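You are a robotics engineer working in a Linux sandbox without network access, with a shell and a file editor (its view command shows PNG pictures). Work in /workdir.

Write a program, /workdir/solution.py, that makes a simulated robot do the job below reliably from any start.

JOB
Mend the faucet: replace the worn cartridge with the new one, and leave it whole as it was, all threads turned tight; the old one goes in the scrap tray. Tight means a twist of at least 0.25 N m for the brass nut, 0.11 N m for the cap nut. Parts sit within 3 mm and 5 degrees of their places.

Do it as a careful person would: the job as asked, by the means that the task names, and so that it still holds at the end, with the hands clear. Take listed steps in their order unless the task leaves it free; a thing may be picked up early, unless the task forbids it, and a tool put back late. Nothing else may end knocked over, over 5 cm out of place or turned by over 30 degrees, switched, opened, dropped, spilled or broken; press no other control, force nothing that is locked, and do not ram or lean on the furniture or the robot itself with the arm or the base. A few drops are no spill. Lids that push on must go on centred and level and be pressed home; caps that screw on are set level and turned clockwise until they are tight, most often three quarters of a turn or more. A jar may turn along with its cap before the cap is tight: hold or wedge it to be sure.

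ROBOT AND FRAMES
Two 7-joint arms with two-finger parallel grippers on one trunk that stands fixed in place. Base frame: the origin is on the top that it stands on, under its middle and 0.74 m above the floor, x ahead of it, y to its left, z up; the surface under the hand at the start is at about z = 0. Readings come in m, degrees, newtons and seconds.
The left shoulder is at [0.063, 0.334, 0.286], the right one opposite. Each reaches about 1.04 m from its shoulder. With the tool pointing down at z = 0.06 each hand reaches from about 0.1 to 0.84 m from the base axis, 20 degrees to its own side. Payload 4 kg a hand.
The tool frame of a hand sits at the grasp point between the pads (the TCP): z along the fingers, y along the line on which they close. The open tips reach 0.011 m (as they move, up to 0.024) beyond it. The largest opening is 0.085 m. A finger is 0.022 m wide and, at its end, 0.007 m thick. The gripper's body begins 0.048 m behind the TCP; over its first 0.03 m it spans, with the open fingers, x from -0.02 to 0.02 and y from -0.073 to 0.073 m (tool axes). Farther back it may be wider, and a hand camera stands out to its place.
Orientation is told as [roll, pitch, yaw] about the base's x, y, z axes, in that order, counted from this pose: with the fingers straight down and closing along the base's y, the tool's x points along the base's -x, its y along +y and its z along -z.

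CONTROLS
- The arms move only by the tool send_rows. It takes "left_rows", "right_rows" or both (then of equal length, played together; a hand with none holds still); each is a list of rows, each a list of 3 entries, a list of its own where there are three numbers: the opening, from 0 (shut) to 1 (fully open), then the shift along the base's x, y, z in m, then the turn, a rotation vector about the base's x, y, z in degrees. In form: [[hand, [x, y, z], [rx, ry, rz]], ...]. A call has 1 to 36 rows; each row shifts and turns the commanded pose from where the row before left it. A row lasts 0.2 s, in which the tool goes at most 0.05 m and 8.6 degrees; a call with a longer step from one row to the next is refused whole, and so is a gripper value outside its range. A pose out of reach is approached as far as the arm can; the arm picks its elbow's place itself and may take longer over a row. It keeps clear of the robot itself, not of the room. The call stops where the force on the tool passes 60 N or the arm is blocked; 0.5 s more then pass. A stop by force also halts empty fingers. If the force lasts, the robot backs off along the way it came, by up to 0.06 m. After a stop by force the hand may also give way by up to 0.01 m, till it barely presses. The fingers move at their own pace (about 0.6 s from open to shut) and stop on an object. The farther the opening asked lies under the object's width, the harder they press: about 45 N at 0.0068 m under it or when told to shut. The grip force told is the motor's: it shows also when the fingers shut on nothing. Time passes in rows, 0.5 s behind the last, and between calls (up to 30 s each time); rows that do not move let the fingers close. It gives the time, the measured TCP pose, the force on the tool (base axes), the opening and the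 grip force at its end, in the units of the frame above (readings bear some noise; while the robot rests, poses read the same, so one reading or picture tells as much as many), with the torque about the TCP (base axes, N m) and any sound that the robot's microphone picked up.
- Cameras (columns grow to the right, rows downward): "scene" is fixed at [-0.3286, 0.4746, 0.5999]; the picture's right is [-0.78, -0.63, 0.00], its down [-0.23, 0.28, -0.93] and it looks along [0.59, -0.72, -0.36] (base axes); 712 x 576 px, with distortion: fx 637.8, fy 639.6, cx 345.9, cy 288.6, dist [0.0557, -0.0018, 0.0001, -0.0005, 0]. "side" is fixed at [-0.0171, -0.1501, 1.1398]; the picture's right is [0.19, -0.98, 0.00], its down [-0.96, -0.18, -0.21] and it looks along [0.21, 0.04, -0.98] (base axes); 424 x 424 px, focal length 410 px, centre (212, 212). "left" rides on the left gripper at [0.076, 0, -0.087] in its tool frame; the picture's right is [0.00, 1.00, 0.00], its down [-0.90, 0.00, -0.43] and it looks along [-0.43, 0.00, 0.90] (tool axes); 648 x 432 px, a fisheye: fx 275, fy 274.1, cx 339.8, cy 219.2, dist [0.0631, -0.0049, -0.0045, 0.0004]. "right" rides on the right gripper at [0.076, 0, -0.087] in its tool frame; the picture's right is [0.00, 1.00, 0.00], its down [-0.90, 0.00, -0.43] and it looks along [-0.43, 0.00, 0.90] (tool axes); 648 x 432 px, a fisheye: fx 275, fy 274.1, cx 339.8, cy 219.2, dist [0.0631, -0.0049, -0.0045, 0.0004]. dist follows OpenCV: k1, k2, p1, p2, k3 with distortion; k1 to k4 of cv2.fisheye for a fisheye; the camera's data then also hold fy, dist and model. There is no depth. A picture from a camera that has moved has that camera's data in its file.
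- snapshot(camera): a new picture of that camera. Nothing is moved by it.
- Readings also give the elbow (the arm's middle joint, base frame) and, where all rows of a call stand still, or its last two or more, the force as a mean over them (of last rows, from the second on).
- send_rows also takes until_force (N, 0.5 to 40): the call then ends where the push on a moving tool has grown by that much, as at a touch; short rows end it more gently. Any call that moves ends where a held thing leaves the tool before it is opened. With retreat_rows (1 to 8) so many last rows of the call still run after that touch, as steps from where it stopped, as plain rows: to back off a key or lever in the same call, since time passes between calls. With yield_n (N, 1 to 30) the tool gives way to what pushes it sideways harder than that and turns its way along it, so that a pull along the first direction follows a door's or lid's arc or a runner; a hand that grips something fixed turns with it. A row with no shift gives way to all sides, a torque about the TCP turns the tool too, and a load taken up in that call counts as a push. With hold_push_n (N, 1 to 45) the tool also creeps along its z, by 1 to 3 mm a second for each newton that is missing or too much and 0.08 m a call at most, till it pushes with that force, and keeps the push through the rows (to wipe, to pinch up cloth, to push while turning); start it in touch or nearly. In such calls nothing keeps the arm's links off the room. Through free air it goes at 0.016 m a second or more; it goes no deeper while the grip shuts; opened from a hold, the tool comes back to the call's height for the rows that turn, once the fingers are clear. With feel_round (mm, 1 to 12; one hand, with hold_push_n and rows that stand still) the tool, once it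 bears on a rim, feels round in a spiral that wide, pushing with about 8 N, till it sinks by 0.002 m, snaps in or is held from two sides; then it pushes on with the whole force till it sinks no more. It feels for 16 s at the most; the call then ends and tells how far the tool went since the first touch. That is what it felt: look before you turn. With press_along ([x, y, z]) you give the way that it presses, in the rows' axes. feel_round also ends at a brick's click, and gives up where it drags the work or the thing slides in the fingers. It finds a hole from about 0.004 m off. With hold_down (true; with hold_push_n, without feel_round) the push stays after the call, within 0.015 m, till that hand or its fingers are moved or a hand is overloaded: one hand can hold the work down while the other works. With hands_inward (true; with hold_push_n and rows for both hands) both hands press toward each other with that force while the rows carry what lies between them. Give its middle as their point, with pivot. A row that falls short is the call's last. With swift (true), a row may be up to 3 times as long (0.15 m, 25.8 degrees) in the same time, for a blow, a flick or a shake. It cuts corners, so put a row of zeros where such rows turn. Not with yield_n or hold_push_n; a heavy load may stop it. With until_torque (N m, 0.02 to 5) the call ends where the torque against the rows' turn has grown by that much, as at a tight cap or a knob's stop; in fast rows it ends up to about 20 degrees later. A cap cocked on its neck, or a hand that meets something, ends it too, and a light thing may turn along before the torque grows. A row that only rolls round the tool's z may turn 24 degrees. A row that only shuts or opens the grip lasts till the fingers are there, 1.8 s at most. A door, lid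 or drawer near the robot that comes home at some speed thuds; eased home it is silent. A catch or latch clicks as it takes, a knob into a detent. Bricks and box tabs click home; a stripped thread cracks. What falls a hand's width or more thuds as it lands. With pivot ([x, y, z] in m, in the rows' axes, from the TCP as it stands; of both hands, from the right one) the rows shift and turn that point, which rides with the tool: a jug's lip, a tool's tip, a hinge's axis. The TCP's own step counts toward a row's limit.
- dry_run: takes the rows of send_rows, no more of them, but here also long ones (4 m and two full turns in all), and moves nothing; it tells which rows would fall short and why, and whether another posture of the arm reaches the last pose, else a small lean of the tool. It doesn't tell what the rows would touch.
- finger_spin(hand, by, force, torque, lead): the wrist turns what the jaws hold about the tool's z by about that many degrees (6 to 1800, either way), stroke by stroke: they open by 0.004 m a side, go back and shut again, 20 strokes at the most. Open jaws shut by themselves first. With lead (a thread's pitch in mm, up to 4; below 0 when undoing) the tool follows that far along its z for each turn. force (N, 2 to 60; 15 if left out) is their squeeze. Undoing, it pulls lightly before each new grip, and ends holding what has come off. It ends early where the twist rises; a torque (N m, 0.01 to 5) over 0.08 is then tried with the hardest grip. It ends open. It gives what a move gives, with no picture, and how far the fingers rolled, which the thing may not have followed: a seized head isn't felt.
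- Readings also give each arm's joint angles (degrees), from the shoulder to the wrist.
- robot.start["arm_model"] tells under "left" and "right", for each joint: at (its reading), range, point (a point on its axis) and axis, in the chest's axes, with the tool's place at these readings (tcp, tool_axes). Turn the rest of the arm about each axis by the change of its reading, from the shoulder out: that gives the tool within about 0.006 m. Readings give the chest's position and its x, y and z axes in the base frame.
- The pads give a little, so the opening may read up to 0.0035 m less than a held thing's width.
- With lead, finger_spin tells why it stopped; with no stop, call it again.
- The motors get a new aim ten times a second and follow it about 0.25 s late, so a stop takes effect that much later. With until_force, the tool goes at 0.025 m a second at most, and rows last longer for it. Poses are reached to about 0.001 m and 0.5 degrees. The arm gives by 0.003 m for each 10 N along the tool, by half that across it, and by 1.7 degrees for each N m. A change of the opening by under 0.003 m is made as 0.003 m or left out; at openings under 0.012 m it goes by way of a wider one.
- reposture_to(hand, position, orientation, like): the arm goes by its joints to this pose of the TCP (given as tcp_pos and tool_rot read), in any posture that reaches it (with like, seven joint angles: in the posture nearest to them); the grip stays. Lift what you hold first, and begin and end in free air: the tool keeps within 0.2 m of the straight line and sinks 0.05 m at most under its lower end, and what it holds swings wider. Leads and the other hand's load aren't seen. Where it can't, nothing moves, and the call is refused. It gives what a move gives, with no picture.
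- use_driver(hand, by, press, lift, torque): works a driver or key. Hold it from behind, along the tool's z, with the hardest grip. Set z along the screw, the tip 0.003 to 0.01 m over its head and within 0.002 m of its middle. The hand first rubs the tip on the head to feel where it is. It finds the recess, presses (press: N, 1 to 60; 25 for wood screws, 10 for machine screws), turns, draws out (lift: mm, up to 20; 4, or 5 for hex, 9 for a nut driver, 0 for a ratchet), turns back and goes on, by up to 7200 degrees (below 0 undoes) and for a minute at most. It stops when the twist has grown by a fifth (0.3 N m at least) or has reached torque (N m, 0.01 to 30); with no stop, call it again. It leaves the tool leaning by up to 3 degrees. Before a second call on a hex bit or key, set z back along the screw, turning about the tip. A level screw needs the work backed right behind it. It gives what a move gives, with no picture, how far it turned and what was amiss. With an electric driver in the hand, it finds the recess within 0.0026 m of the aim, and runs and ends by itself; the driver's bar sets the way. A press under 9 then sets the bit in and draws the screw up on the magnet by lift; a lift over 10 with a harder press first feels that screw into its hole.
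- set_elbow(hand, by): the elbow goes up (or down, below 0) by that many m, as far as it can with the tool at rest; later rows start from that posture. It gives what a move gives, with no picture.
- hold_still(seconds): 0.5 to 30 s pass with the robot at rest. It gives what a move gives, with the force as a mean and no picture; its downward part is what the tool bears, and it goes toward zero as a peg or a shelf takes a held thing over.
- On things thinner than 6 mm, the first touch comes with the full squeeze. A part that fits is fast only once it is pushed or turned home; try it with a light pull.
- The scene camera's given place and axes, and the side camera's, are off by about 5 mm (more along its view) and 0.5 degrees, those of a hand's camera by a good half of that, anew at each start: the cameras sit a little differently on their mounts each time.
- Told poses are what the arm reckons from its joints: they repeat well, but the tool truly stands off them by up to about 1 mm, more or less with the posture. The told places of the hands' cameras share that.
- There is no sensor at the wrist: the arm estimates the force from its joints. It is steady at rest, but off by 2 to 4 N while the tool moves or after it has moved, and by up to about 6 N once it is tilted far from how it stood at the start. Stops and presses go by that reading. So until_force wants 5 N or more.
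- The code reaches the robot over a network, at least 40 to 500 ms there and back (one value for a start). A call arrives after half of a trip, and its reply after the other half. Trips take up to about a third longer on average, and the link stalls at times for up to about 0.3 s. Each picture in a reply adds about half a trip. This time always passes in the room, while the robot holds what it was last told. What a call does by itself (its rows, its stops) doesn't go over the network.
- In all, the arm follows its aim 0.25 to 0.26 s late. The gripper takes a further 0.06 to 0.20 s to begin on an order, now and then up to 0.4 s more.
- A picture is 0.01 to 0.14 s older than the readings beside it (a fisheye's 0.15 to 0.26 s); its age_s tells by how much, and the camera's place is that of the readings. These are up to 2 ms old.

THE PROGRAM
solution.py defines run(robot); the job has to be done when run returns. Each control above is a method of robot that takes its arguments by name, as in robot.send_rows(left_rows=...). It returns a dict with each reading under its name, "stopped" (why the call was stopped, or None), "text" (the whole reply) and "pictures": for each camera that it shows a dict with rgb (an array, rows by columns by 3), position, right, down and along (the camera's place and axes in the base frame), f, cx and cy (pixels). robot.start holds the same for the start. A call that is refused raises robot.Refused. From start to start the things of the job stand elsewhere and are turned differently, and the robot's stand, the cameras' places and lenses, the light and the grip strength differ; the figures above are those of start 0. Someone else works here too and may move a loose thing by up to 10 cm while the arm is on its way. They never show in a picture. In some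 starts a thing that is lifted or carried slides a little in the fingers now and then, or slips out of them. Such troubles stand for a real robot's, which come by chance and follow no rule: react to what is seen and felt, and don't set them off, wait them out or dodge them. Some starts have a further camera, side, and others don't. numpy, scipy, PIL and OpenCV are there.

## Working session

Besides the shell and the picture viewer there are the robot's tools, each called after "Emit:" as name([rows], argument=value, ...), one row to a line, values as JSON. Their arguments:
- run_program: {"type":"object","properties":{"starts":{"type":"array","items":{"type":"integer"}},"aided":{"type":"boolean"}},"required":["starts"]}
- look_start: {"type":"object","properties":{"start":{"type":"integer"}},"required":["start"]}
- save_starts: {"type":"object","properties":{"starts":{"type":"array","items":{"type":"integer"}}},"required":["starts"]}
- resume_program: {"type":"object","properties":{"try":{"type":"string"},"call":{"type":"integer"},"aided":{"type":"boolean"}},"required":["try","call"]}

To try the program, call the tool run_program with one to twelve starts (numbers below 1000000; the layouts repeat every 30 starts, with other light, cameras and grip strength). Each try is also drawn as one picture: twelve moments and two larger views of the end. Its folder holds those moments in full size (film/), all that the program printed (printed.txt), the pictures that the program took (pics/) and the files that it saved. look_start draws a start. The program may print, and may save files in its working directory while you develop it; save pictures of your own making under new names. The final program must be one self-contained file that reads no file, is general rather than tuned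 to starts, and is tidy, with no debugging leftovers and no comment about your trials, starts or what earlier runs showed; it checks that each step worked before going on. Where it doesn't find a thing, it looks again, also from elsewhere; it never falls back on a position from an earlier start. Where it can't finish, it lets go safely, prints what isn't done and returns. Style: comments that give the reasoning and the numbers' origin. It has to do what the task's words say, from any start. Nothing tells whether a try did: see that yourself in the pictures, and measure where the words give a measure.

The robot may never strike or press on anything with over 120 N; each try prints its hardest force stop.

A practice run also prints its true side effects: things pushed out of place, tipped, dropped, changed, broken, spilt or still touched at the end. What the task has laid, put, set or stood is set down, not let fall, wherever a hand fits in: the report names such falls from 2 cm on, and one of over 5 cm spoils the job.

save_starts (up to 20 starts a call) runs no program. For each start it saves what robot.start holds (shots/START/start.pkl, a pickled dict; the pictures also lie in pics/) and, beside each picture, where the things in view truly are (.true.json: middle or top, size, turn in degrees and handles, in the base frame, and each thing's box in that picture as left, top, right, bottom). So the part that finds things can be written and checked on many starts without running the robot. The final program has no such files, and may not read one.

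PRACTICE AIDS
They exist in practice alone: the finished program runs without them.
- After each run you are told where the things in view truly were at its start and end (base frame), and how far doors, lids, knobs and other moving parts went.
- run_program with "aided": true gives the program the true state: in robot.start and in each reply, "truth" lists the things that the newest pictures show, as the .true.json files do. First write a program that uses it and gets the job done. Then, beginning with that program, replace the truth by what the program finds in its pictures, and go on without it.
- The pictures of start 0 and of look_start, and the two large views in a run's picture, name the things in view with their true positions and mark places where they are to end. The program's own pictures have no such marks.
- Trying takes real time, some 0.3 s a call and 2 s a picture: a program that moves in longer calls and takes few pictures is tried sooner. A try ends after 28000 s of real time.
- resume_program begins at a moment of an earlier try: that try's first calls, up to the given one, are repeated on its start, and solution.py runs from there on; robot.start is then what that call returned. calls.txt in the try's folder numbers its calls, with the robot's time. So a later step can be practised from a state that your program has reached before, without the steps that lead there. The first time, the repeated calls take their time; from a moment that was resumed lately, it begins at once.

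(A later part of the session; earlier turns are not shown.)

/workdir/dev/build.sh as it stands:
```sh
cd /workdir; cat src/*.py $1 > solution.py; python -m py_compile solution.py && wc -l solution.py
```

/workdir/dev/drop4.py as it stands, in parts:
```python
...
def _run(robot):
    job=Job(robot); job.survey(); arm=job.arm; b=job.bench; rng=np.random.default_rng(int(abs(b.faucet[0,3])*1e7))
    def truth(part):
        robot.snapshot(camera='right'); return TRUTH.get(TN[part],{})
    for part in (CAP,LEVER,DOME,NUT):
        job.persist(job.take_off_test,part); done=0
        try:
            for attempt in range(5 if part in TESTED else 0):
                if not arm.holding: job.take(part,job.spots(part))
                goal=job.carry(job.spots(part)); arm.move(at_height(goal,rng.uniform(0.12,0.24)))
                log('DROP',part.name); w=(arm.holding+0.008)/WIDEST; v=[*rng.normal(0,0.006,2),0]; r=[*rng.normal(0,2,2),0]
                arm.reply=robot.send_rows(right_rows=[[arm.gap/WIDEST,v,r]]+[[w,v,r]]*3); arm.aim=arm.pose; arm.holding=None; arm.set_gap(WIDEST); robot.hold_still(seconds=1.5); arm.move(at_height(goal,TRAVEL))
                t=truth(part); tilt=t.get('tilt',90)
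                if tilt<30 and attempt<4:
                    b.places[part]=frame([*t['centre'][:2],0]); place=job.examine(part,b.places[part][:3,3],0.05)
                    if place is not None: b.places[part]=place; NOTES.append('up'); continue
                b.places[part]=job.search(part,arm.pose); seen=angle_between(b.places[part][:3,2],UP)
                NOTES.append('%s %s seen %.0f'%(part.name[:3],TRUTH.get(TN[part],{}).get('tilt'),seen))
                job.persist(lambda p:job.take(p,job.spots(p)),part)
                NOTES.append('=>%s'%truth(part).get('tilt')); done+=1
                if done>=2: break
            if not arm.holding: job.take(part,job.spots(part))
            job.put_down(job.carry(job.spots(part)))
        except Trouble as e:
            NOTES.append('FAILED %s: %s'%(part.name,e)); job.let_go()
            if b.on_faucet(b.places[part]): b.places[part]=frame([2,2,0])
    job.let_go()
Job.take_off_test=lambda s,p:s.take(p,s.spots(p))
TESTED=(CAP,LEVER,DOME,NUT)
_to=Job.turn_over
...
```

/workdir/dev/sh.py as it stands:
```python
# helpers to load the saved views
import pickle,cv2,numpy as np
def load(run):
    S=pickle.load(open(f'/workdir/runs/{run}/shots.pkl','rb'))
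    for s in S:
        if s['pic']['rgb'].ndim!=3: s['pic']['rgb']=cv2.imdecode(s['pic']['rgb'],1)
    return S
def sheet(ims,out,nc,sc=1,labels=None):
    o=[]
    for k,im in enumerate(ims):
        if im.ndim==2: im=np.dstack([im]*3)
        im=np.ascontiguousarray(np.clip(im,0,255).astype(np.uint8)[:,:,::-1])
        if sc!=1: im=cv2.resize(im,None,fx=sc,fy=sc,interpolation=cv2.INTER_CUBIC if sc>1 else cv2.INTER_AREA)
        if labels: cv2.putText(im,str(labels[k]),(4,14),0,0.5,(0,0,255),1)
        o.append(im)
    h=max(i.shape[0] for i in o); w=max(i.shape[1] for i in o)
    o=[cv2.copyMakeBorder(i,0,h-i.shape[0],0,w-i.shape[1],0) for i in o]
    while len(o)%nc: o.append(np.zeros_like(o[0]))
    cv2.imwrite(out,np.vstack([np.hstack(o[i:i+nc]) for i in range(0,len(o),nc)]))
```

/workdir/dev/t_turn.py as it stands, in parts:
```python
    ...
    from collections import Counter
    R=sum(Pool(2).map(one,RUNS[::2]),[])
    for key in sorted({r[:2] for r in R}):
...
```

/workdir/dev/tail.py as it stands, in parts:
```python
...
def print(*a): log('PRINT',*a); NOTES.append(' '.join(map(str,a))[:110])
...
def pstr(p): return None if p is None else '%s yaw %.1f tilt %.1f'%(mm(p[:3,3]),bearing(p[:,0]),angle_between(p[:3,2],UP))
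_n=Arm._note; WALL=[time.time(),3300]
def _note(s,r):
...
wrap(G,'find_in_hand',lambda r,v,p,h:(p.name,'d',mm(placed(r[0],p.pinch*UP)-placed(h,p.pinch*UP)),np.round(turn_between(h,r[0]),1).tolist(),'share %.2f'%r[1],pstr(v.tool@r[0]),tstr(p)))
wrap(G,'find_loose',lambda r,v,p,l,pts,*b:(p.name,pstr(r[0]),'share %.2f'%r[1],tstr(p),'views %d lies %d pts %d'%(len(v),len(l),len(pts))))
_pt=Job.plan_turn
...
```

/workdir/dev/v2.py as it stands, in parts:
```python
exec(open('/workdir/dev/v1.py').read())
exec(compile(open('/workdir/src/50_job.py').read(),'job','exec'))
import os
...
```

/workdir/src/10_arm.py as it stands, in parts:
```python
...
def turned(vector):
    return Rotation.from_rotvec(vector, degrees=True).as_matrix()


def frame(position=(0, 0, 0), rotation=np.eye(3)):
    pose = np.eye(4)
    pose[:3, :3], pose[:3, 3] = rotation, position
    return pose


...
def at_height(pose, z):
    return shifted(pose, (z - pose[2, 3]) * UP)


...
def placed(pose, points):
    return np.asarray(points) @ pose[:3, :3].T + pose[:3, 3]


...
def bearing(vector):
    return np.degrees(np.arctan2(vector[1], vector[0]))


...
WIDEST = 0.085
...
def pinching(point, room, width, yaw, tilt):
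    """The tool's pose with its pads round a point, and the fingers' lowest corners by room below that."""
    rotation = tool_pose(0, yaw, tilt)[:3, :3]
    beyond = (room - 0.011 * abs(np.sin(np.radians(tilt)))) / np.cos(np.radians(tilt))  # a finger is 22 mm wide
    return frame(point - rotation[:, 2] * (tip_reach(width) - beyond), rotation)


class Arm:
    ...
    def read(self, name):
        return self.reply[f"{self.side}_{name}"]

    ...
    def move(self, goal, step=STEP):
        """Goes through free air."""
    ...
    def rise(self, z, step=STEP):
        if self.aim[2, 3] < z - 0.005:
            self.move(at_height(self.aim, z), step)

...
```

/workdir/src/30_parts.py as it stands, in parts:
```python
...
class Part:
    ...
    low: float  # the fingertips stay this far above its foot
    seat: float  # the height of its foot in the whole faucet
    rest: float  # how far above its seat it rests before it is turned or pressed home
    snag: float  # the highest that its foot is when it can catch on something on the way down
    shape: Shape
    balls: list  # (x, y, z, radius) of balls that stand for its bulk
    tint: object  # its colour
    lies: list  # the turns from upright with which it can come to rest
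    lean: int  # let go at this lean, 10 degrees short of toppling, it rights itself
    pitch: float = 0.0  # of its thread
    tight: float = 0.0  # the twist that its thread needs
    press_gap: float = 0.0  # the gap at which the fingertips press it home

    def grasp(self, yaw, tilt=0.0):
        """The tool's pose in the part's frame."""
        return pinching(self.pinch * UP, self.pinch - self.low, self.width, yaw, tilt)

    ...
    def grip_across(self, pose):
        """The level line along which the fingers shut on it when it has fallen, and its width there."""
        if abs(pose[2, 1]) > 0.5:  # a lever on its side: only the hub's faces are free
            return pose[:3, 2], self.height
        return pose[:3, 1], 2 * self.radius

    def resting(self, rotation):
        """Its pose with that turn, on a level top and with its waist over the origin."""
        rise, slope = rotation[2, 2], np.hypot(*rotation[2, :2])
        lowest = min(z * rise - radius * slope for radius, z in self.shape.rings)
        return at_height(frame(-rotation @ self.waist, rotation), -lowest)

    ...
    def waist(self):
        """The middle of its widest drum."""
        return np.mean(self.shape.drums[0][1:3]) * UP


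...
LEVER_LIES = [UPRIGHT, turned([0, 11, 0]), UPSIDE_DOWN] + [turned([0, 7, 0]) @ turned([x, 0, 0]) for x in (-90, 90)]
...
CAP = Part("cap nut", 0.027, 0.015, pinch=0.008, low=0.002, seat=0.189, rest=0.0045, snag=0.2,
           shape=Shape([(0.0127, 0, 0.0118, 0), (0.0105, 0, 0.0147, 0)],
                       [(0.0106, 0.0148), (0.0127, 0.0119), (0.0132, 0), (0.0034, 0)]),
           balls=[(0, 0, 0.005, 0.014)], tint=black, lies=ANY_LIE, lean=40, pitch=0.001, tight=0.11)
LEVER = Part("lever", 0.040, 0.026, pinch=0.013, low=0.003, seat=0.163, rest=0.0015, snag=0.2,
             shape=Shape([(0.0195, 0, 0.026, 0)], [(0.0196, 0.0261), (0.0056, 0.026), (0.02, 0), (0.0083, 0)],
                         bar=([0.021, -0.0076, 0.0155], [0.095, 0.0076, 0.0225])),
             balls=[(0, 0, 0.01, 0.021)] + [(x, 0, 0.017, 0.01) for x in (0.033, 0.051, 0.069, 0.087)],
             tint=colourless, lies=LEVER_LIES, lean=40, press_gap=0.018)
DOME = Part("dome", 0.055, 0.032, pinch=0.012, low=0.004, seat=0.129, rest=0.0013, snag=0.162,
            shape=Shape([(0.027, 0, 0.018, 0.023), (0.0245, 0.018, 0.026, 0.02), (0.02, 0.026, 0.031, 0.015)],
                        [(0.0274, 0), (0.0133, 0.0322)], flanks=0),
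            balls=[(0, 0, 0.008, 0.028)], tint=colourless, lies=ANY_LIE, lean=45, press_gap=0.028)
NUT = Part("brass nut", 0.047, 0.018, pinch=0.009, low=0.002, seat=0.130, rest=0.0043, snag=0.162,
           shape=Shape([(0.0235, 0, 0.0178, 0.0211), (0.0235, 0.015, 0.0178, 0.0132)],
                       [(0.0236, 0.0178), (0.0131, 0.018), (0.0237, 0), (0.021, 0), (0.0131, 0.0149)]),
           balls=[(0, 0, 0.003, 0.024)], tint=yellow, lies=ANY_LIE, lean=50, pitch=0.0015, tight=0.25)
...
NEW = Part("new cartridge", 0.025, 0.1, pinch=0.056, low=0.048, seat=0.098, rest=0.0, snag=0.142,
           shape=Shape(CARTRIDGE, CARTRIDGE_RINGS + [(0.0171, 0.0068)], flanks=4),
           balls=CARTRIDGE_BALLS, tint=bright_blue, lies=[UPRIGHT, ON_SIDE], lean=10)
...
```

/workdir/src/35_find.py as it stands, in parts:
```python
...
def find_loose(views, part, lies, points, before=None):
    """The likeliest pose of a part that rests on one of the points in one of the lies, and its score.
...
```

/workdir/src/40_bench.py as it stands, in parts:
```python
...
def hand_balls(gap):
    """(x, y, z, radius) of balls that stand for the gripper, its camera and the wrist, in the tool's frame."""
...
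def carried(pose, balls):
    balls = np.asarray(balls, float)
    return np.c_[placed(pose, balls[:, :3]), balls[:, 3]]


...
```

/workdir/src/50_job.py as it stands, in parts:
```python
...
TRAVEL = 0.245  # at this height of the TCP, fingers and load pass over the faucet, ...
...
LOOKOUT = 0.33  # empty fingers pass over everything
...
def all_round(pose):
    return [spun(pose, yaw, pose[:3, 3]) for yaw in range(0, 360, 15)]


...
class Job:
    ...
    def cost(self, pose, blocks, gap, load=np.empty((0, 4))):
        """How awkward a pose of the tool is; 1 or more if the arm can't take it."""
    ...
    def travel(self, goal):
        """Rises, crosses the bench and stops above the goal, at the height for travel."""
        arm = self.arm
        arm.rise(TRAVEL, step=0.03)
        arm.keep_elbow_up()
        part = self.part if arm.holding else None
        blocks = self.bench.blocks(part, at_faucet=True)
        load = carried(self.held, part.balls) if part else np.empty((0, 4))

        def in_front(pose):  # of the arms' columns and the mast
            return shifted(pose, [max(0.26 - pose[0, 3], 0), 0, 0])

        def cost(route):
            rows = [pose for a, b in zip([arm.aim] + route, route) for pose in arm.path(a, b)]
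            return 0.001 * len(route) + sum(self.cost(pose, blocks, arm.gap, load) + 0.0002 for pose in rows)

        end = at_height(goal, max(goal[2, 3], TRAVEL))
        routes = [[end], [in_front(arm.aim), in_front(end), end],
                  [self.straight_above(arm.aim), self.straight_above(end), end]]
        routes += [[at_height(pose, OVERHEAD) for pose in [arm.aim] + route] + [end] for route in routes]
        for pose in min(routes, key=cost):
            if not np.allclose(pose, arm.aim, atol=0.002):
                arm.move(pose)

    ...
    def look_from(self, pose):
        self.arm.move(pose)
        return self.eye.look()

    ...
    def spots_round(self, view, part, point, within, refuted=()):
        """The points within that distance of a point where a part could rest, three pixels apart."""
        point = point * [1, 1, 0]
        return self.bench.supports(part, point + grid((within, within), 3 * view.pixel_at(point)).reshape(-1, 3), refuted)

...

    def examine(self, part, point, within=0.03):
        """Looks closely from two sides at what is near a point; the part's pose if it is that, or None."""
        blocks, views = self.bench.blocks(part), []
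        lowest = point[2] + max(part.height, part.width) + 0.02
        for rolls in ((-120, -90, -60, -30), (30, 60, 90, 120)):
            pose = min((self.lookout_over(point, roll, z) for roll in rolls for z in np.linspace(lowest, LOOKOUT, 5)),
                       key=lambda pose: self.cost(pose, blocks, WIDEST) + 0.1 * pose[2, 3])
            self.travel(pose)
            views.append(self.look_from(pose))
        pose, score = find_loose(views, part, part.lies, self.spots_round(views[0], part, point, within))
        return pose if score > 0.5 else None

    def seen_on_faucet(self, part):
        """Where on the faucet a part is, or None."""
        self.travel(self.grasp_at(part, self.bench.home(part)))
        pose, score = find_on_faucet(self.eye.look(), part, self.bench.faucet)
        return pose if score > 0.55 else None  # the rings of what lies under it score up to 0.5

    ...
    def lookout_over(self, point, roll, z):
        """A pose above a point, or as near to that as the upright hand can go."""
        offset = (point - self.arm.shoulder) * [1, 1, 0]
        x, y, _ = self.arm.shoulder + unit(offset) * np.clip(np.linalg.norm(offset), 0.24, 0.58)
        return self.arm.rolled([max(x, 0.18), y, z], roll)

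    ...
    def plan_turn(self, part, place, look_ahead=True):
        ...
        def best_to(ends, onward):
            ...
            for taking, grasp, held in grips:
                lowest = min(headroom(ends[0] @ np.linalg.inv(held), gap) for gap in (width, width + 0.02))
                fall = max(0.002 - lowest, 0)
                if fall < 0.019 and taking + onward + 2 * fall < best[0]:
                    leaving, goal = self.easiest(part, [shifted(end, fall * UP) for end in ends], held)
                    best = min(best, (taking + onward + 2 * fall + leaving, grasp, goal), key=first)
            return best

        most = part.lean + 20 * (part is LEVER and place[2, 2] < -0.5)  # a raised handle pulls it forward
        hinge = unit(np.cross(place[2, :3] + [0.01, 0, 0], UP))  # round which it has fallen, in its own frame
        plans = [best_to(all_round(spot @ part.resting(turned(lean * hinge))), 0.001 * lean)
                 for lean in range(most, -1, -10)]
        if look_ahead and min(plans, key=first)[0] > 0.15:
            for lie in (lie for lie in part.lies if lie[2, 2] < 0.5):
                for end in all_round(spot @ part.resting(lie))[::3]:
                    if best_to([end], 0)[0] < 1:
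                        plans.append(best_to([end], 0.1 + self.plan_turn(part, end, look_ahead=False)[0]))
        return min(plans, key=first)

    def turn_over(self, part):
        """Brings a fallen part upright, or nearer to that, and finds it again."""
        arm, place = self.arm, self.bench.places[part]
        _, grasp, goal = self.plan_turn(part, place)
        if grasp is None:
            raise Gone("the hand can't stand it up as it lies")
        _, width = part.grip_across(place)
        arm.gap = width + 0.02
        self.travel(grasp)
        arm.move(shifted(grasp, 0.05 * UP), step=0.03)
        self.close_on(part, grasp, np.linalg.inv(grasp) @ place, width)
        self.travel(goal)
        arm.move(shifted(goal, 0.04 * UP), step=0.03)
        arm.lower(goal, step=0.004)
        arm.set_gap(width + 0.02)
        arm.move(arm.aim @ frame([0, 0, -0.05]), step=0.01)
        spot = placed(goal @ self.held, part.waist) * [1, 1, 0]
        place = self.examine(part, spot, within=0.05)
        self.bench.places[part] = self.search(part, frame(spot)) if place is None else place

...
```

```bash
cd /workdir; cp bak/solution_016.py solution.py; cp -r src bak/src_021; for d in 021_start7 021_start3; do echo == $d; awk '/SHOT/{k=$2} /^ *t [0-9]/{t=$2} /find_loose/ && /views 2/ {print t,k,$0} /DROP|PRINT|plan_turn|SEARCH/{print t,k,$0}' runs/$d/log.txt | sed -e 's/find_loose//; s/views.*//; s/  */ /g; s/ z \[.*//' | cut -c1-150; done
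```

```text
== 021_start7
131.9 9 DROP cap nut
138.3 9 SEARCH cap nut
161.9 12 cap nut [435.8, 18.7, 13.2] yaw 177.6 tilt 90.0 share 0.64 TRUE [0.443, 0.018] yaw 86.0 tilt 90
161.9 12 plan_turn cap nut cost 0.095 tilts 6 -54 end [282.9, 210.0, 10.8] yaw -45.0 tilt 30.0 (0.4s)
209.6 14 cap nut [284.7, 205.9, 0.0] yaw -0.0 tilt 0.0 share 0.68 TRUE [0.285, 0.206] yaw -75.0 tilt 0
228.9 17 DROP cap nut
234.8 17 SEARCH cap nut
254.1 20 cap nut [400.0, -198.3, 14.8] yaw -180.0 tilt 180.0 share 0.61 TRUE [0.399, -0.199] yaw -53.0 tilt 180
254.1 20 plan_turn cap nut cost 0.194 tilts -30 60 end [285.9, 210.0, 13.2] yaw 45.0 tilt 90.0 (3.7s)
311.3 22 cap nut [285.6, 209.6, 13.2] yaw -45.5 tilt 90.0 share 0.63 TRUE [0.281, 0.214] yaw 45.0 tilt 90
311.3 22 plan_turn cap nut cost 0.056 tilts -6 64 end [282.0, 210.0, 10.1] yaw -45.0 tilt 20.0 (0.4s)
360.9 24 cap nut [286.0, 217.7, 0.0] yaw -0.0 tilt 0.0 share 0.69 TRUE [0.286, 0.217] yaw -11.0 tilt 0
405.9 29 DROP lever
427.5 31 lever [466.7, -199.6, 3.8] yaw 8.0 tilt 11.0 share 0.74 TRUE [0.506, -0.195] yaw -172.0 tilt 11
460.0 34 DROP lever
466.7 34 SEARCH lever
489.0 37 lever [449.6, -349.6, 26.1] yaw -116.0 tilt 180.0 share 0.69 TRUE [0.432, -0.383] yaw 63.0 tilt 180
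489.0 37 plan_turn lever cost 0.246 tilts -6 -6 end [280.0, 210.0, 26.6] yaw -45.0 tilt 180.0 (0.7s)
542.3 39 lever [281.5, 210.7, 26.1] yaw -45.9 tilt 180.0 share 0.65 TRUE [0.307, 0.183] yaw 134.0 tilt 180
542.3 39 plan_turn lever cost 0.109 tilts 66 -54 end [291.3, 210.0, 17.3] yaw -45.0 tilt 60.0 (0.1s)
600.2 41 lever [325.9, 212.6, 3.8] yaw -43.1 tilt 11.0 share 0.61 TRUE [0.354, 0.185] yaw 136.0 tilt 11
635.3 44 DROP lever
641.3 44 SEARCH lever
665.5 47 lever [405.8, -261.8, 26.1] yaw -85.0 tilt 180.0 share 0.62 TRUE [0.408, -0.3] yaw 95.0 tilt 180
665.5 47 plan_turn lever cost 1.000 (0.1s)
665.5 47 PRINT lever: the hand can't stand it up as it lies
693.0 48 DROP dome
714.9 50 dome [460.4, -454.0, 0.0] yaw -0.0 tilt 0.0 share 0.93 TRUE [0.46, -0.454] yaw -145.0 tilt 0
733.3 53 DROP dome
739.5 53 SEARCH dome
758.0 56 dome [402.3, -327.6, 27.4] yaw -170.7 tilt 90.0 share 0.39 TRUE [0.218, -0.149] yaw -91.0 tilt 90
776.1 58 dome [386.4, -297.4, 27.4] yaw -169.3 tilt 90.0 share 0.47 TRUE [0.218, -0.149] yaw -91.0 tilt 90
796.6 61 dome [400.8, -330.6, 27.4] yaw -175.6 tilt 90.0 share 0.51 TRUE [0.218, -0.149] yaw -91.0 tilt 90
796.6 61 plan_turn dome cost 1.000 (0.0s)
796.6 61 PRINT dome: the hand can't stand it up as it lies
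883.9 62 DROP brass nut
907.5 64 brass nut [352.2, -480.2, 0.0] yaw -0.0 tilt 0.0 share 0.78 TRUE [0.352, -0.48] yaw -99.0 tilt 0
925.1 67 DROP brass nut
946.4 69 brass nut [380.6, -470.1, 18.0] yaw -180.0 tilt 180.0 share 0.71 TRUE [0.349, -0.49] yaw -99.0 tilt 1
946.4 69 plan_turn brass nut cost 0.171 tilts -42 48 end [288.9, 210.0, 23.7] yaw -135.0 tilt 90.0 (3.8s)
1002.4 71 brass nut [282.9, 202.5, 23.7] yaw -47.4 tilt 90.0 share 0.66 TRUE [0.277, 0.209] yaw -137.0 tilt 90
1002.4 71 plan_turn brass nut cost 0.044 tilts -6 64 end [283.0, 210.0, 8.1] yaw -45.0 tilt 20.0 (0.2s)
1054.2 73 brass nut [282.7, 207.7, 0.0] yaw -0.0 tilt 0.0 share 0.77 TRUE [0.283, 0.208] yaw -56.0 tilt 0
1076.2 76 DROP brass nut
1082.2 76 SEARCH brass nut
1101.5 79 brass nut [346.9, -483.5, 18.0] yaw -180.0 tilt 180.0 share 0.74 TRUE [0.347, -0.484] yaw -171.0 tilt 180
1101.5 79 plan_turn brass nut cost 0.171 tilts -42 48 end [288.9, 210.0, 23.7] yaw 28.4 tilt 90.0 (4.1s)
== 021_start3
150.6 9 DROP cap nut
180.4 11 cap nut [226.3, 168.0, 0.0] yaw -0.0 tilt 0.0 share 0.64 TRUE [0.226, 0.168] yaw -20.0 tilt 0
204.2 14 DROP cap nut
212.1 14 SEARCH cap nut
236.6 17 cap nut [232.5, 166.2, 14.8] yaw -180.0 tilt 180.0 share 0.59 TRUE [0.232, 0.166] yaw -162.0 tilt 180
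236.6 17 plan_turn cap nut cost 0.507 tilts -54 36 end [275.9, 180.0, 13.2] yaw 45.0 tilt 90.0 (3.2s)
303.0 19 cap nut [276.0, 180.3, 13.2] yaw -44.8 tilt 90.0 share 0.59 TRUE [0.271, 0.186] yaw 45.0 tilt 90
303.0 19 plan_turn cap nut cost 0.062 tilts 6 -54 end [272.9, 180.0, 10.8] yaw -75.0 tilt 30.0 (0.1s)
354.3 21 cap nut [274.0, 180.6, 0.0] yaw -0.0 tilt 0.0 share 0.69 TRUE [0.274, 0.181] yaw 28.0 tilt 0
378.4 24 DROP cap nut
405.0 26 cap nut [273.7, 151.0, 0.0] yaw -0.0 tilt 0.0 share 0.69 TRUE [0.274, 0.151] yaw 19.0 tilt 0
427.7 29 DROP cap nut
458.8 31 cap nut [145.5, 200.0, 0.0] yaw -0.0 tilt 0.0 share 0.70 TRUE [0.145, 0.2] yaw 4.0 tilt 0
488.5 34 DROP cap nut
496.3 34 SEARCH cap nut
520.5 37 cap nut [223.6, 155.8, 14.8] yaw -180.0 tilt 180.0 share 0.58 TRUE [0.27, 0.15] yaw -11.0 tilt 0
520.5 37 plan_turn cap nut cost 0.517 tilts -54 36 end [275.9, 180.0, 13.2] yaw 45.0 tilt 90.0 (5.1s)
586.6 39 cap nut [275.1, 178.3, 13.2] yaw -47.4 tilt 90.0 share 0.61 TRUE [0.27, 0.184] yaw 46.0 tilt 90
586.6 39 plan_turn cap nut cost 0.062 tilts 6 -54 end [273.0, 180.0, 10.8] yaw -75.0 tilt 30.0 (0.1s)
637.3 41 cap nut [274.2, 177.4, 0.0] yaw -0.0 tilt 0.0 share 0.67 TRUE [0.274, 0.177] yaw 25.0 tilt 0
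690.5 46 DROP lever
698.3 46 SEARCH lever
724.9 49 lever [348.9, -418.3, 20.0] yaw -36.1 tilt 90.0 share 0.55 TRUE [0.372, -0.452] yaw 144.0 tilt 90
724.9 49 plan_turn lever cost 0.086 tilts -18 -52 end [289.1, 228.3, 21.0] yaw -148.5 tilt 40.0 (0.1s)
799.9 51 lever [268.6, 247.5, 26.1] yaw 106.0 tilt 180.0 share 0.23 TRUE [0.241, 0.22] yaw 36.0 tilt 90
799.9 51 SEARCH lever
837.4 54 lever [279.5, 231.5, 20.0] yaw -144.6 tilt 90.0 share 0.59 TRUE [0.241, 0.22] yaw 36.0 tilt 90
837.4 54 plan_turn lever cost 0.088 tilts 6 50 end [289.1, 228.3, 21.5] yaw -163.5 tilt 40.0 (0.1s)
892.3 56 lever [263.0, 245.3, 20.0] yaw 112.4 tilt 90.0 share 0.21 TRUE [0.244, 0.236] yaw 24.0 tilt 90
892.3 56 SEARCH lever
929.5 59 lever [283.3, 240.2, 20.0] yaw -155.0 tilt 90.0 share 0.59 TRUE [0.244, 0.236] yaw 24.0 tilt 90
929.5 59 plan_turn lever cost 0.088 tilts 6 50 end [289.1, 228.3, 21.5] yaw -163.5 tilt 40.0 (0.1s)
987.4 61 lever [267.2, 257.6, 26.1] yaw -157.0 tilt 180.0 share 0.28 TRUE [0.242, 0.241] yaw 21.0 tilt 90
987.4 61 SEARCH lever
1023.7 64 lever [281.5, 243.0, 20.0] yaw -157.9 tilt 90.0 share 0.59 TRUE [0.242, 0.241] yaw 21.0 tilt 90
1023.7 64 plan_turn lever cost 0.088 tilts 6 50 end [289.1, 228.3, 21.5] yaw -163.5 tilt 40.0 (0.1s)
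1082.5 66 lever [276.4, 245.7, 3.8] yaw -160.2 tilt 11.0 share 0.31 TRUE [0.243, 0.233] yaw 19.0 tilt 90
1082.5 66 SEARCH lever
1120.6 69 lever [283.2, 233.4, 20.0] yaw -158.5 tilt 90.0 share 0.49 TRUE [0.243, 0.233] yaw 19.0 tilt 90
```

```bash
cd /workdir; for d in 021_start7 021_start3 021_start12 021_start19; do echo == $d; awk '/^ *t [0-9]/{t=$2; z=$5} /DROP/{printf "%s %s z=%s | ", t,$2,z} /plan_turn/{printf "TURN(%s %s) | ", $2, $(NF-1)}' runs/$d/log.txt; echo; done;  for d in 018_start7 018_start2; do echo == $d; awk '/DROP/{printf "%s | ", $0} /plan_turn/{printf "TURN(%s %s) | ", $2, $(NF-1)}' runs/$d/log.txt | sed 's/  */ /g'; echo; done; ls runs/021_start12 runs/018_start2; head -c 600 runs/021_start12/calls.txt
```

```text
== 021_start7
131.9 cap z=177.9] | TURN(cap 30.0) | 228.9 cap z=189.1] | TURN(cap 90.0) | TURN(cap 20.0) | 405.9 lever z=180.5] | 460.0 lever z=129.0] | TURN(lever 180.0) | TURN(lever 60.0) | 635.3 lever z=216.4] | TURN(lever 1.000) | 693.0 dome z=161.7] | 733.3 dome z=162.5] | TURN(dome 1.000) | 883.9 brass z=171.3] | 925.1 brass z=223.2] | TURN(brass 90.0) | TURN(brass 20.0) | 1076.2 brass z=186.9] | TURN(brass 90.0) | 
== 021_start3
150.6 cap z=133.0] | 204.2 cap z=120.3] | TURN(cap 90.0) | TURN(cap 30.0) | 378.4 cap z=142.7] | 427.7 cap z=205.8] | 488.5 cap z=148.9] | TURN(cap 90.0) | TURN(cap 30.0) | 690.5 lever z=154.8] | TURN(lever 40.0) | TURN(lever 40.0) | TURN(lever 40.0) | TURN(lever 40.0) | 
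== 021_start12
134.3 cap z=136.3] | 174.8 cap z=187.8] | TURN(cap 90.0) | TURN(cap 0.0) | 315.4 cap z=149.9] | 351.8 cap z=138.1] | TURN(cap 90.0) | TURN(cap 20.0) | 497.0 cap z=205.7] | TURN(cap 90.0) | TURN(cap 0.0) | 660.8 lever z=202.7] | 716.5 lever z=203.4] | 774.6 lever z=202.1] | 830.0 lever z=215.7] | 888.6 lever z=149.3] | TURN(lever 180.0) | TURN(lever 60.0) | 1095.0 dome z=134.6] | 1132.5 dome z=141.0] | 
== 021_start19
134.3 cap z=206.1] | TURN(cap 10.0) | 244.7 cap z=237.8] | TURN(cap 90.0) | TURN(cap 40.0) | 405.6 cap z=195.8] | TURN(cap 30.0) | 520.2 lever z=194.0] | 576.5 lever z=204.4] | 631.8 lever z=173.2] | 
== 018_start7
 DROP cap nut [480.0, -170.0, 245.0] | DROP lever [405.2, -183.0, 245.0] | DROP brass nut [325.0, -99.9, 245.0] | DROP worn cartridge [343.2, -217.9, 245.0] | TURN(worn 90.0) | TURN(worn 90.0) | TURN(worn 10.0) | DROP new cartridge [287.3, -96.7, 245.0] | TURN(new 90.0) | TURN(new 10.0) | 
== 018_start2
 DROP dome [290.0, 130.8, 245.1] | DROP brass nut [375.0, -147.8, 244.9] | DROP worn cartridge [364.4, -291.8, 245.0] | DROP new cartridge [389.0, -92.2, 245.0] | TURN(new 90.0) | TURN(new 90.0) | TURN(new 10.0) | 
runs/018_start2:
calls.txt
film.png
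log.txt
map.png
printed.txt
shots.pkl
solution.py

runs/021_start12:
calls.txt
film
film.png
log.txt
map.png
pics
printed.txt
shots.pkl
solution.py
1 0.8 s send_rows
2 10.0 s reposture_to
3 10.8 s send_rows
4 18.6 s reposture_to
5 20.7 s send_rows
6 20.8 s snapshot
7 23.1 s send_rows
8 23.1 s snapshot
9 25.6 s send_rows
10 25.7 s snapshot
11 34.5 s send_rows
12 34.5 s snapshot
13 42.2 s send_rows
14 42.2 s snapshot
15 45.3 s send_rows
16 45.4 s snapshot
17 48.4 s send_rows
18 48.5 s snapshot
19 51.6 s send_rows
20 51.6 s snapshot
21 53.1 s send_rows
22 53.2 s snapshot
23 58.5 s set_elbow
24 59.9 s send_rows
25 62.0 s send_rows
26 63.2 s send_rows
27 70.8 s send_rows
28 71.8 s send_rows
29 79.6 s send_rows
30 81.3 s set_elbow
31 82.5 s sen
```

```bash
cd /workdir; cat > dev/t_self.py <<'E'
exec(open('/workdir/dev/v1.py').read())
for part,k in ((LEVER,2),(LEVER,3),(NEW,1),(DOME,1),(DOME,2),(NUT,2)):
    place=part.resting(part.lies[k]); across,width=part.grip_across(place); waist=placed(place,part.waist); room=min(waist[2]-0.002,0.012)
    for yaw in bearing(across)+np.array([-90,90]):
        o=[]
        for tilt in range(-54,67,12):
            g=pinching(waist,room,width,yaw,tilt); H=hand_balls(width+0.02); H=carried(g,H[H[:,2]<-0.06]); B=carried(place,part.balls)
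            o.append('%3.0f'%(1e3*(np.linalg.norm(H[:,None,:3]-B[:,:3],axis=-1)-H[:,None,3]-B[:,3]).min()))
        print(part.name[:5],k,'%4.0f'%yaw,' '.join(o))
E
python dev/t_self.py; cat > dev/t_d2.py <<'E'
exec(open('/workdir/dev/v1.py').read())
S=load('021_start7'); ims=[]
for k in (54,55,56,59,60,61): ims.append(S[k]['pic']['rgb'])
S=load('021_start3')
for k in (50,51,53): ims.append(S[k]['pic']['rgb'])
sheet(ims,'/workdir/tmp/a.png',3,0.7)
E
python dev/t_d2.py
```

```text
lever 2    0  13  28  35  34  31  31  34  35  37  39  41
lever 2  180  39  37  35  34  31  31  34  35  28  13  -5
lever 3    0  40  40  38  37  35  35  37  38  32  19   2
lever 3  180  19  32  38  37  35  35  37  38  40  40  41
new c 1    0  13  27  34  36  37  37  36  36  35  35  34
new c 1  180  35  35  36  36  37  37  36  34  27  13  -1
dome 1    0  31  30  28  26  24  24  26  27  28  29  29
dome 1  180  29  28  27  26  24  24  26  28  30  31  31
dome 2    0  29  28  27  25  23  23  25  27  28  29  30
dome 2  180  29  28  27  25  23  23  25  27  28  29  30
brass 2    0  40  36  33  31  28  28  31  33  36  40  45
brass 2  180  40  36  33  31  28  28  31  33  36  40  45
```

View /workdir/tmp/a.png

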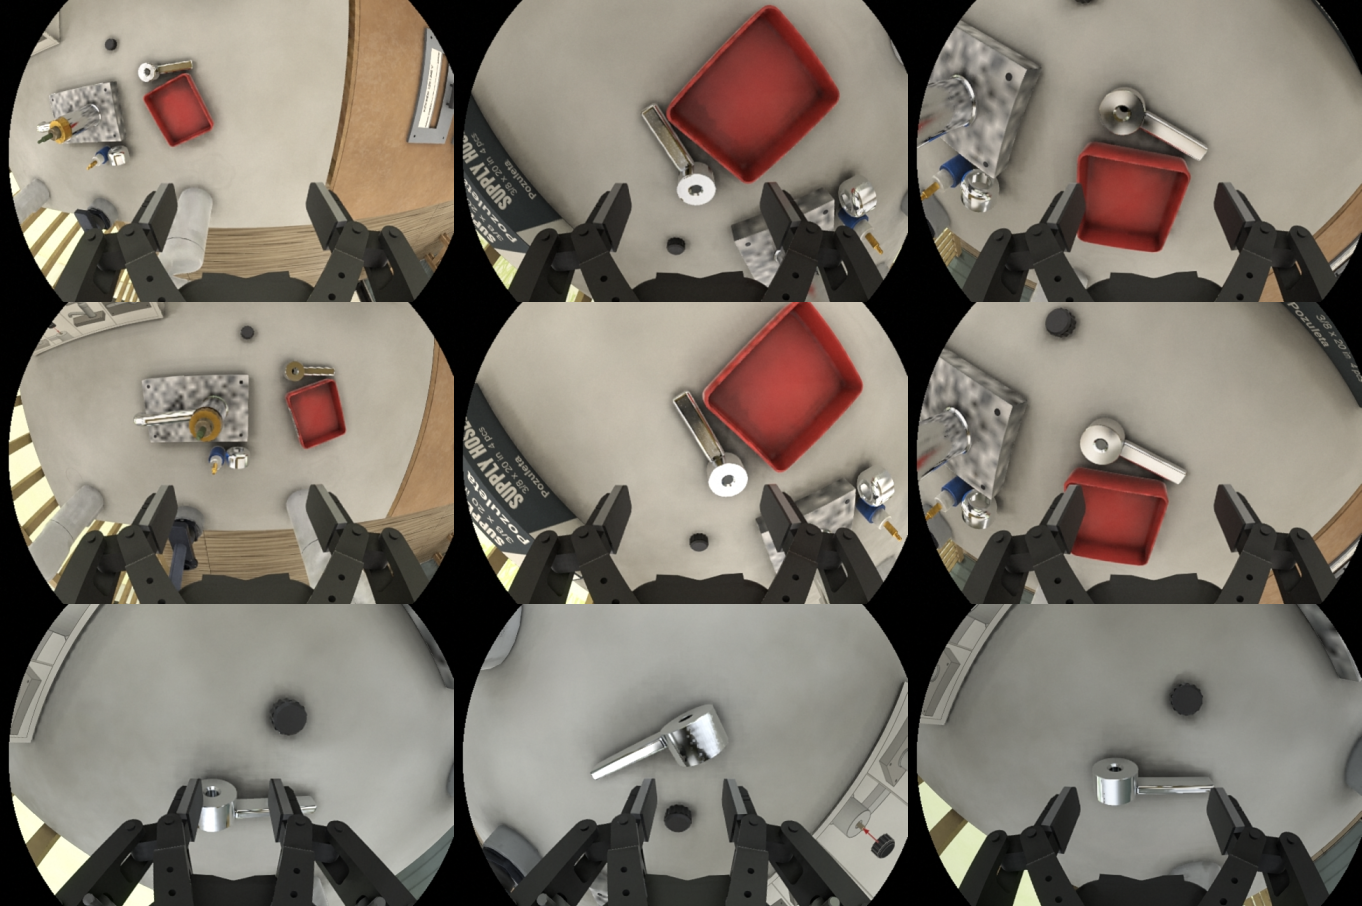

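```bash
cd /workdir; python - <<'E'
p='src/50_job.py'; s=open(p).read()
old=s[s.index('    def examine('):s.index('    def seen_on_faucet(')]
new='''    def examine(self, part, point, within=0.03):
        """Looks closely from two sides at what is near a point; the part's pose if it is that, or None."""
        blocks, views = self.bench.blocks(part), []
        heights = np.linspace(point[2] + max(part.height, part.width) + 0.03, LOOKOUT, 5)
        aside = frame([-0.03, 0, 0])  # toward the camera, the view is clear of the fingers
        self.arm.gap = WIDEST
        for rolls in ((-120, -90, -60, -30), (30, 60, 90, 120)):
            pose = min((self.lookout_over(point, roll, z) @ aside for roll in rolls for z in heights),
                       key=lambda pose: self.cost(pose, blocks, WIDEST) + 0.1 * pose[2, 3])
            self.travel(pose)
            views.append(self.look_from(pose))
        pose, score = find_loose(views, part, part.lies, self.spots_round(views[0], part, point, within))
        return pose if score > 0.5 else None

'''
s=s.replace(old,new)
old=s[s.index("        most = part.lean"):s.index("        if look_ahead and")]
new='''        plans = [best_to(all_round(spot @ part.resting(turned([0, -lean, 0]))), 0.001 * lean)
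                 for lean in range(part.lean, -1, -10)]
'''
s=s.replace(old,new)
s=s.replace('''        spot = placed(goal @ self.held, part.waist) * [1, 1, 0]
''','''        arm.rise(TRAVEL, step=0.03)
        spot = placed(goal @ self.held, part.waist)
''')
s=s.replace('''        arm.rise(TRAVEL, step=0.03)
        spot = placed(goal @ self.held, part.waist)
''','''        arm.rise(0.12, step=0.03)
        spot = placed(goal @ self.held, part.waist)
''')
open(p,'w').write(s)
p='src/30_parts.py'; s=open(p).read()
s=s.replace("lies=LEVER_LIES, lean=40,","lies=LEVER_LIES, lean=60,")
s=s.replace("lean: int  # let go at this lean, 10 degrees short of toppling, it rights itself","lean: int  # let go leaning back so far, some 10 degrees short of toppling, it rights itself")
open(p,'w').write(s)
p='dev/drop4.py'; s=open(p).read()
s=s.replace("rng.uniform(0.12,0.24)","rng.uniform(0.11,0.17)").replace("TESTED=(CAP,LEVER,DOME,NUT)","TESTED=(LEVER,DOME)").replace("for part in (CAP,LEVER,DOME,NUT):","for part in (CAP,LEVER,DOME):")
s=s.replace("arm.move(at_height(goal,rng.uniform(0.11,0.17)))","arm.move(at_height(goal,rng.uniform(0.08,0.12))@frame(rotation=turned([rng.choice([-50,50]),0,0] if part is LEVER else [0,-50,0])))")
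open(p,'w').write(s)
E
sed -i 's/^CASES=.*/CASES=[(DOME,1),(DOME,2),(LEVER,2),(LEVER,3),(LEVER,4)]/; s/; off=c-job.arm.shoulder; print(d.*; break/; break/; s/RUNS\[::2\]/RUNS[::3]/' dev/t_turn.py; timeout 550 python dev/t_turn.py | cut -c1-220; sed -i 's/WALL=\[time.time(),3300\]/WALL=[time.time(),2700]/' dev/tail.py; sh dev/build.sh "dev/tail.py dev/drop4.py"
```

```text
('dome', 1) ok 12/16 t max 2 4x X | 2x 6>-39:45 | 2x -6>-51:45 | 2x -18>57:15 | 1x -30>-30:90 -6>39:45 | 1x -6>39:45
('dome', 2) ok 8/16 t max 14 5x -54>81:45+16 | 2x -54>36:90 X | 2x -42>48:90 X | 1x -54>36:90 30>-60:180+8 -54>36:90 X | 1x -54>36:90 6>-54:90 -6>39:45 | 1x -54>36:90 6>-39:90 -6>39:45
('lever', 2) ok 11/16 t max 2 5x X | 3x -42>78:60+10 | 1x -6>-6:180+1 66>-54:60 | 1x 6>6:180+1 -42>78:60+10 | 1x -6>-6:180+1 66>-64:50+13 | 1x 6>6:180+1 54>-66:60+19
('lever', 3) ok 16/16 t max 4 2x -6>-6:90 -30>70:60+3 | 2x -6>-6:90 -42>60:60+1 | 1x -30>70:60+3 | 1x -6>-6:90 -18>80:60+13 | 1x -6>-6:90 6>6:90 -18>80:60+13 | 1x -42>60:60+1
('lever', 4) ok 9/16 t max 3 7x X | 2x -6>-6:90 -54>51:60 | 2x -42>60:60+1 | 1x -6>-6:90 42>-64:50+5 | 1x 42>-60:60+1 | 1x 6>6:90 -30>73:50+11
1801 solution.py
```

Emit:
run_program(starts=[3,12,19,5], aided=true)

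```text
start 3: the program ran to its end; ended at 875 s after 331 calls; force stops 0; side effects: none; picture: runs/022_start3/film.png
truly, at the start (base frame, m): new cartridge middle [0.166, -0.375, 0.05], turned 156.0 degrees; trim dome middle [0.225, -0.15, 0.145], turned -90.0 degrees; faucet lever middle [0.225, -0.112, 0.176], turned -90.0 degrees; cap nut middle [0.225, -0.15, 0.197], turned -90.0 degrees; scrap top [0.402, -0.3, 0.004], turned -86.0 degrees; leaflet middle [0.533, 0.112, 0.133], turned -101.0 degrees; supply hose carton middle [0.6, -0.42, 0.038], turned -85.0 degrees; scrap tray middle [0.402, -0.3, 0.016], turned -86.0 degrees
truly, at the end (base frame, m): new cartridge middle [0.166, -0.375, 0.05], turned 156.0 degrees; brass nut middle [0.225, -0.15, 0.139], turned -90.0 degrees; trim dome middle [0.299, 0.236, 0.027], turned -180.0 degrees; faucet lever middle [0.385, -0.398, 0.016], turned 172.0 degrees; cap nut middle [0.27, 0.15, 0.008], turned -11.0 degrees; worn cartridge middle [0.225, -0.15, 0.148], turned -90.0 degrees; scrap top [0.402, -0.29, 0.004], turned -86.0 degrees; leaflet middle [0.533, 0.112, 0.133], turned -101.0 degrees; scrap tray middle [0.402, -0.29, 0.016], turned -86.0 degrees
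t=872 wall=2708 up | lev 90 seen 90 | lever: the fingers shut to 12 mm, not on it | lever: the hand can't stand it up as it lies | FAILED lever: the hand can't stand it up as it lies | dom 180 seen 180 | CRASH RuntimeError('wall guard')

start 12: the program ran to its end; ended at 211 s after 86 calls; force stops 0; side effects: mf lever is still touched; picture: runs/022_start12/film.png
truly, at the start (base frame, m): new cartridge middle [0.207, 0.079, 0.05], turned -161.0 degrees; trim dome middle [0.325, 0.1, 0.145], turned -90.0 degrees; faucet lever middle [0.325, 0.138, 0.176], turned -90.0 degrees; cap nut middle [0.325, 0.1, 0.197], turned -90.0 degrees; scrap top [0.267, -0.193, 0.004], turned -96.0 degrees; scrap tray middle [0.267, -0.193, 0.016], turned -96.0 degrees
truly, at the end (base frame, m): new cartridge middle [0.207, 0.079, 0.05], turned -161.0 degrees; trim dome middle [0.325, 0.1, 0.145], turned -90.0 degrees; faucet lever middle [0.458, 0.052, 0.124], turned -68.0 degrees; cap nut middle [0.38, -0.06, 0.008], turned -40.0 degrees; worn cartridge middle [0.325, 0.1, 0.148], turned -90.0 degrees; scrap top [0.267, -0.193, 0.004], turned -96.0 degrees; supply hose carton middle [0.7, -0.17, 0.038], turned -85.0 degrees; scrap tray middle [0.267, -0.193, 0.016], turned -96.0 degrees
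t=211 wall=715 up | FAILED lever: the right arm was stopped: the pose is out of reach | CRASH Trouble('the right arm was stopped: the pose is out of reach')

start 19: the program ran to its end; ended at 222 s after 87 calls; force stops 0; side effects: mf lever is still touched; picture: runs/022_start19/film.png
truly, at the start (base frame, m): new cartridge middle [0.175, 0.028, 0.05], turned -162.0 degrees; trim dome middle [0.325, 0.1, 0.145], turned -90.0 degrees; faucet lever middle [0.325, 0.138, 0.176], turned -90.0 degrees; cap nut middle [0.325, 0.1, 0.197], turned -90.0 degrees; scrap top [0.473, -0.135, 0.004], turned -109.0 degrees; scrap tray middle [0.473, -0.135, 0.016], turned -109.0 degrees
truly, at the end (base frame, m): new cartridge middle [0.175, 0.028, 0.05], turned -162.0 degrees; trim dome middle [0.325, 0.1, 0.145], turned -90.0 degrees; faucet lever middle [0.471, 0.052, 0.115], turned -93.0 degrees; cap nut middle [0.331, -0.07, 0.008], turned -41.0 degrees; worn cartridge middle [0.325, 0.1, 0.148], turned -90.0 degrees; scrap top [0.473, -0.135, 0.004], turned -109.0 degrees; scrap tray middle [0.473, -0.135, 0.016], turned -109.0 degrees; supply hose carton middle [0.7, -0.17, 0.038], turned -85.0 degrees
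t=222 wall=754 up | FAILED lever: the right arm was stopped: the pose is out of reach | CRASH Trouble('the right arm was stopped: the pose is out of reach')

start 5: the program ran to its end; ended at 626 s after 270 calls; force stops 0; side effects: none; picture: runs/022_start5/film.png
truly, at the start (base frame, m): new cartridge middle [0.283, -0.001, 0.05], turned 162.0 degrees; trim dome middle [0.325, 0.1, 0.145], turned -90.0 degrees; faucet lever middle [0.325, 0.138, 0.176], turned -90.0 degrees; cap nut middle [0.325, 0.1, 0.197], turned -90.0 degrees; scrap top [0.326, -0.153, 0.004], turned -79.0 degrees; leaflet middle [0.628, 0.248, 0.133], turned -85.0 degrees; scrap tray middle [0.326, -0.153, 0.016], turned -79.0 degrees
truly, at the end (base frame, m): new cartridge middle [0.283, -0.001, 0.05], turned 162.0 degrees; trim dome middle [0.325, 0.1, 0.145], turned -90.0 degrees; faucet lever middle [0.448, -0.284, 0.013], turned 72.0 degrees; cap nut middle [0.45, -0.08, 0.008], turned -55.0 degrees; worn cartridge middle [0.325, 0.1, 0.148], turned -90.0 degrees; scrap top [0.326, -0.153, 0.004], turned -79.0 degrees; scrap tray middle [0.326, -0.153, 0.016], turned -79.0 degrees; leaflet middle [0.628, 0.248, 0.133], turned -85.0 degrees; supply hose carton middle [0.7, -0.17, 0.038], turned -85.0 degrees
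t=626 wall=2082 lev 180 seen 180 | lever: the fingers shut to 25 mm, not on it | T180 | T0 | =>11 | FAILED lever: the right arm was stopped: the pose is out of reach | dome: the right arm was stopped: the pose is out of reach | dome: the right arm was stopped: the pose is out of reach | dome: the right arm was stopped: the pose is out of reach | dome: the right arm was stopped: the pose is out of reach | dome: the right arm was stopped: the pose is out of reach | dome: the right arm was stopped: the pose is out of reach | CRASH Trouble('the right arm was stopped: the pose is out of reach')
```

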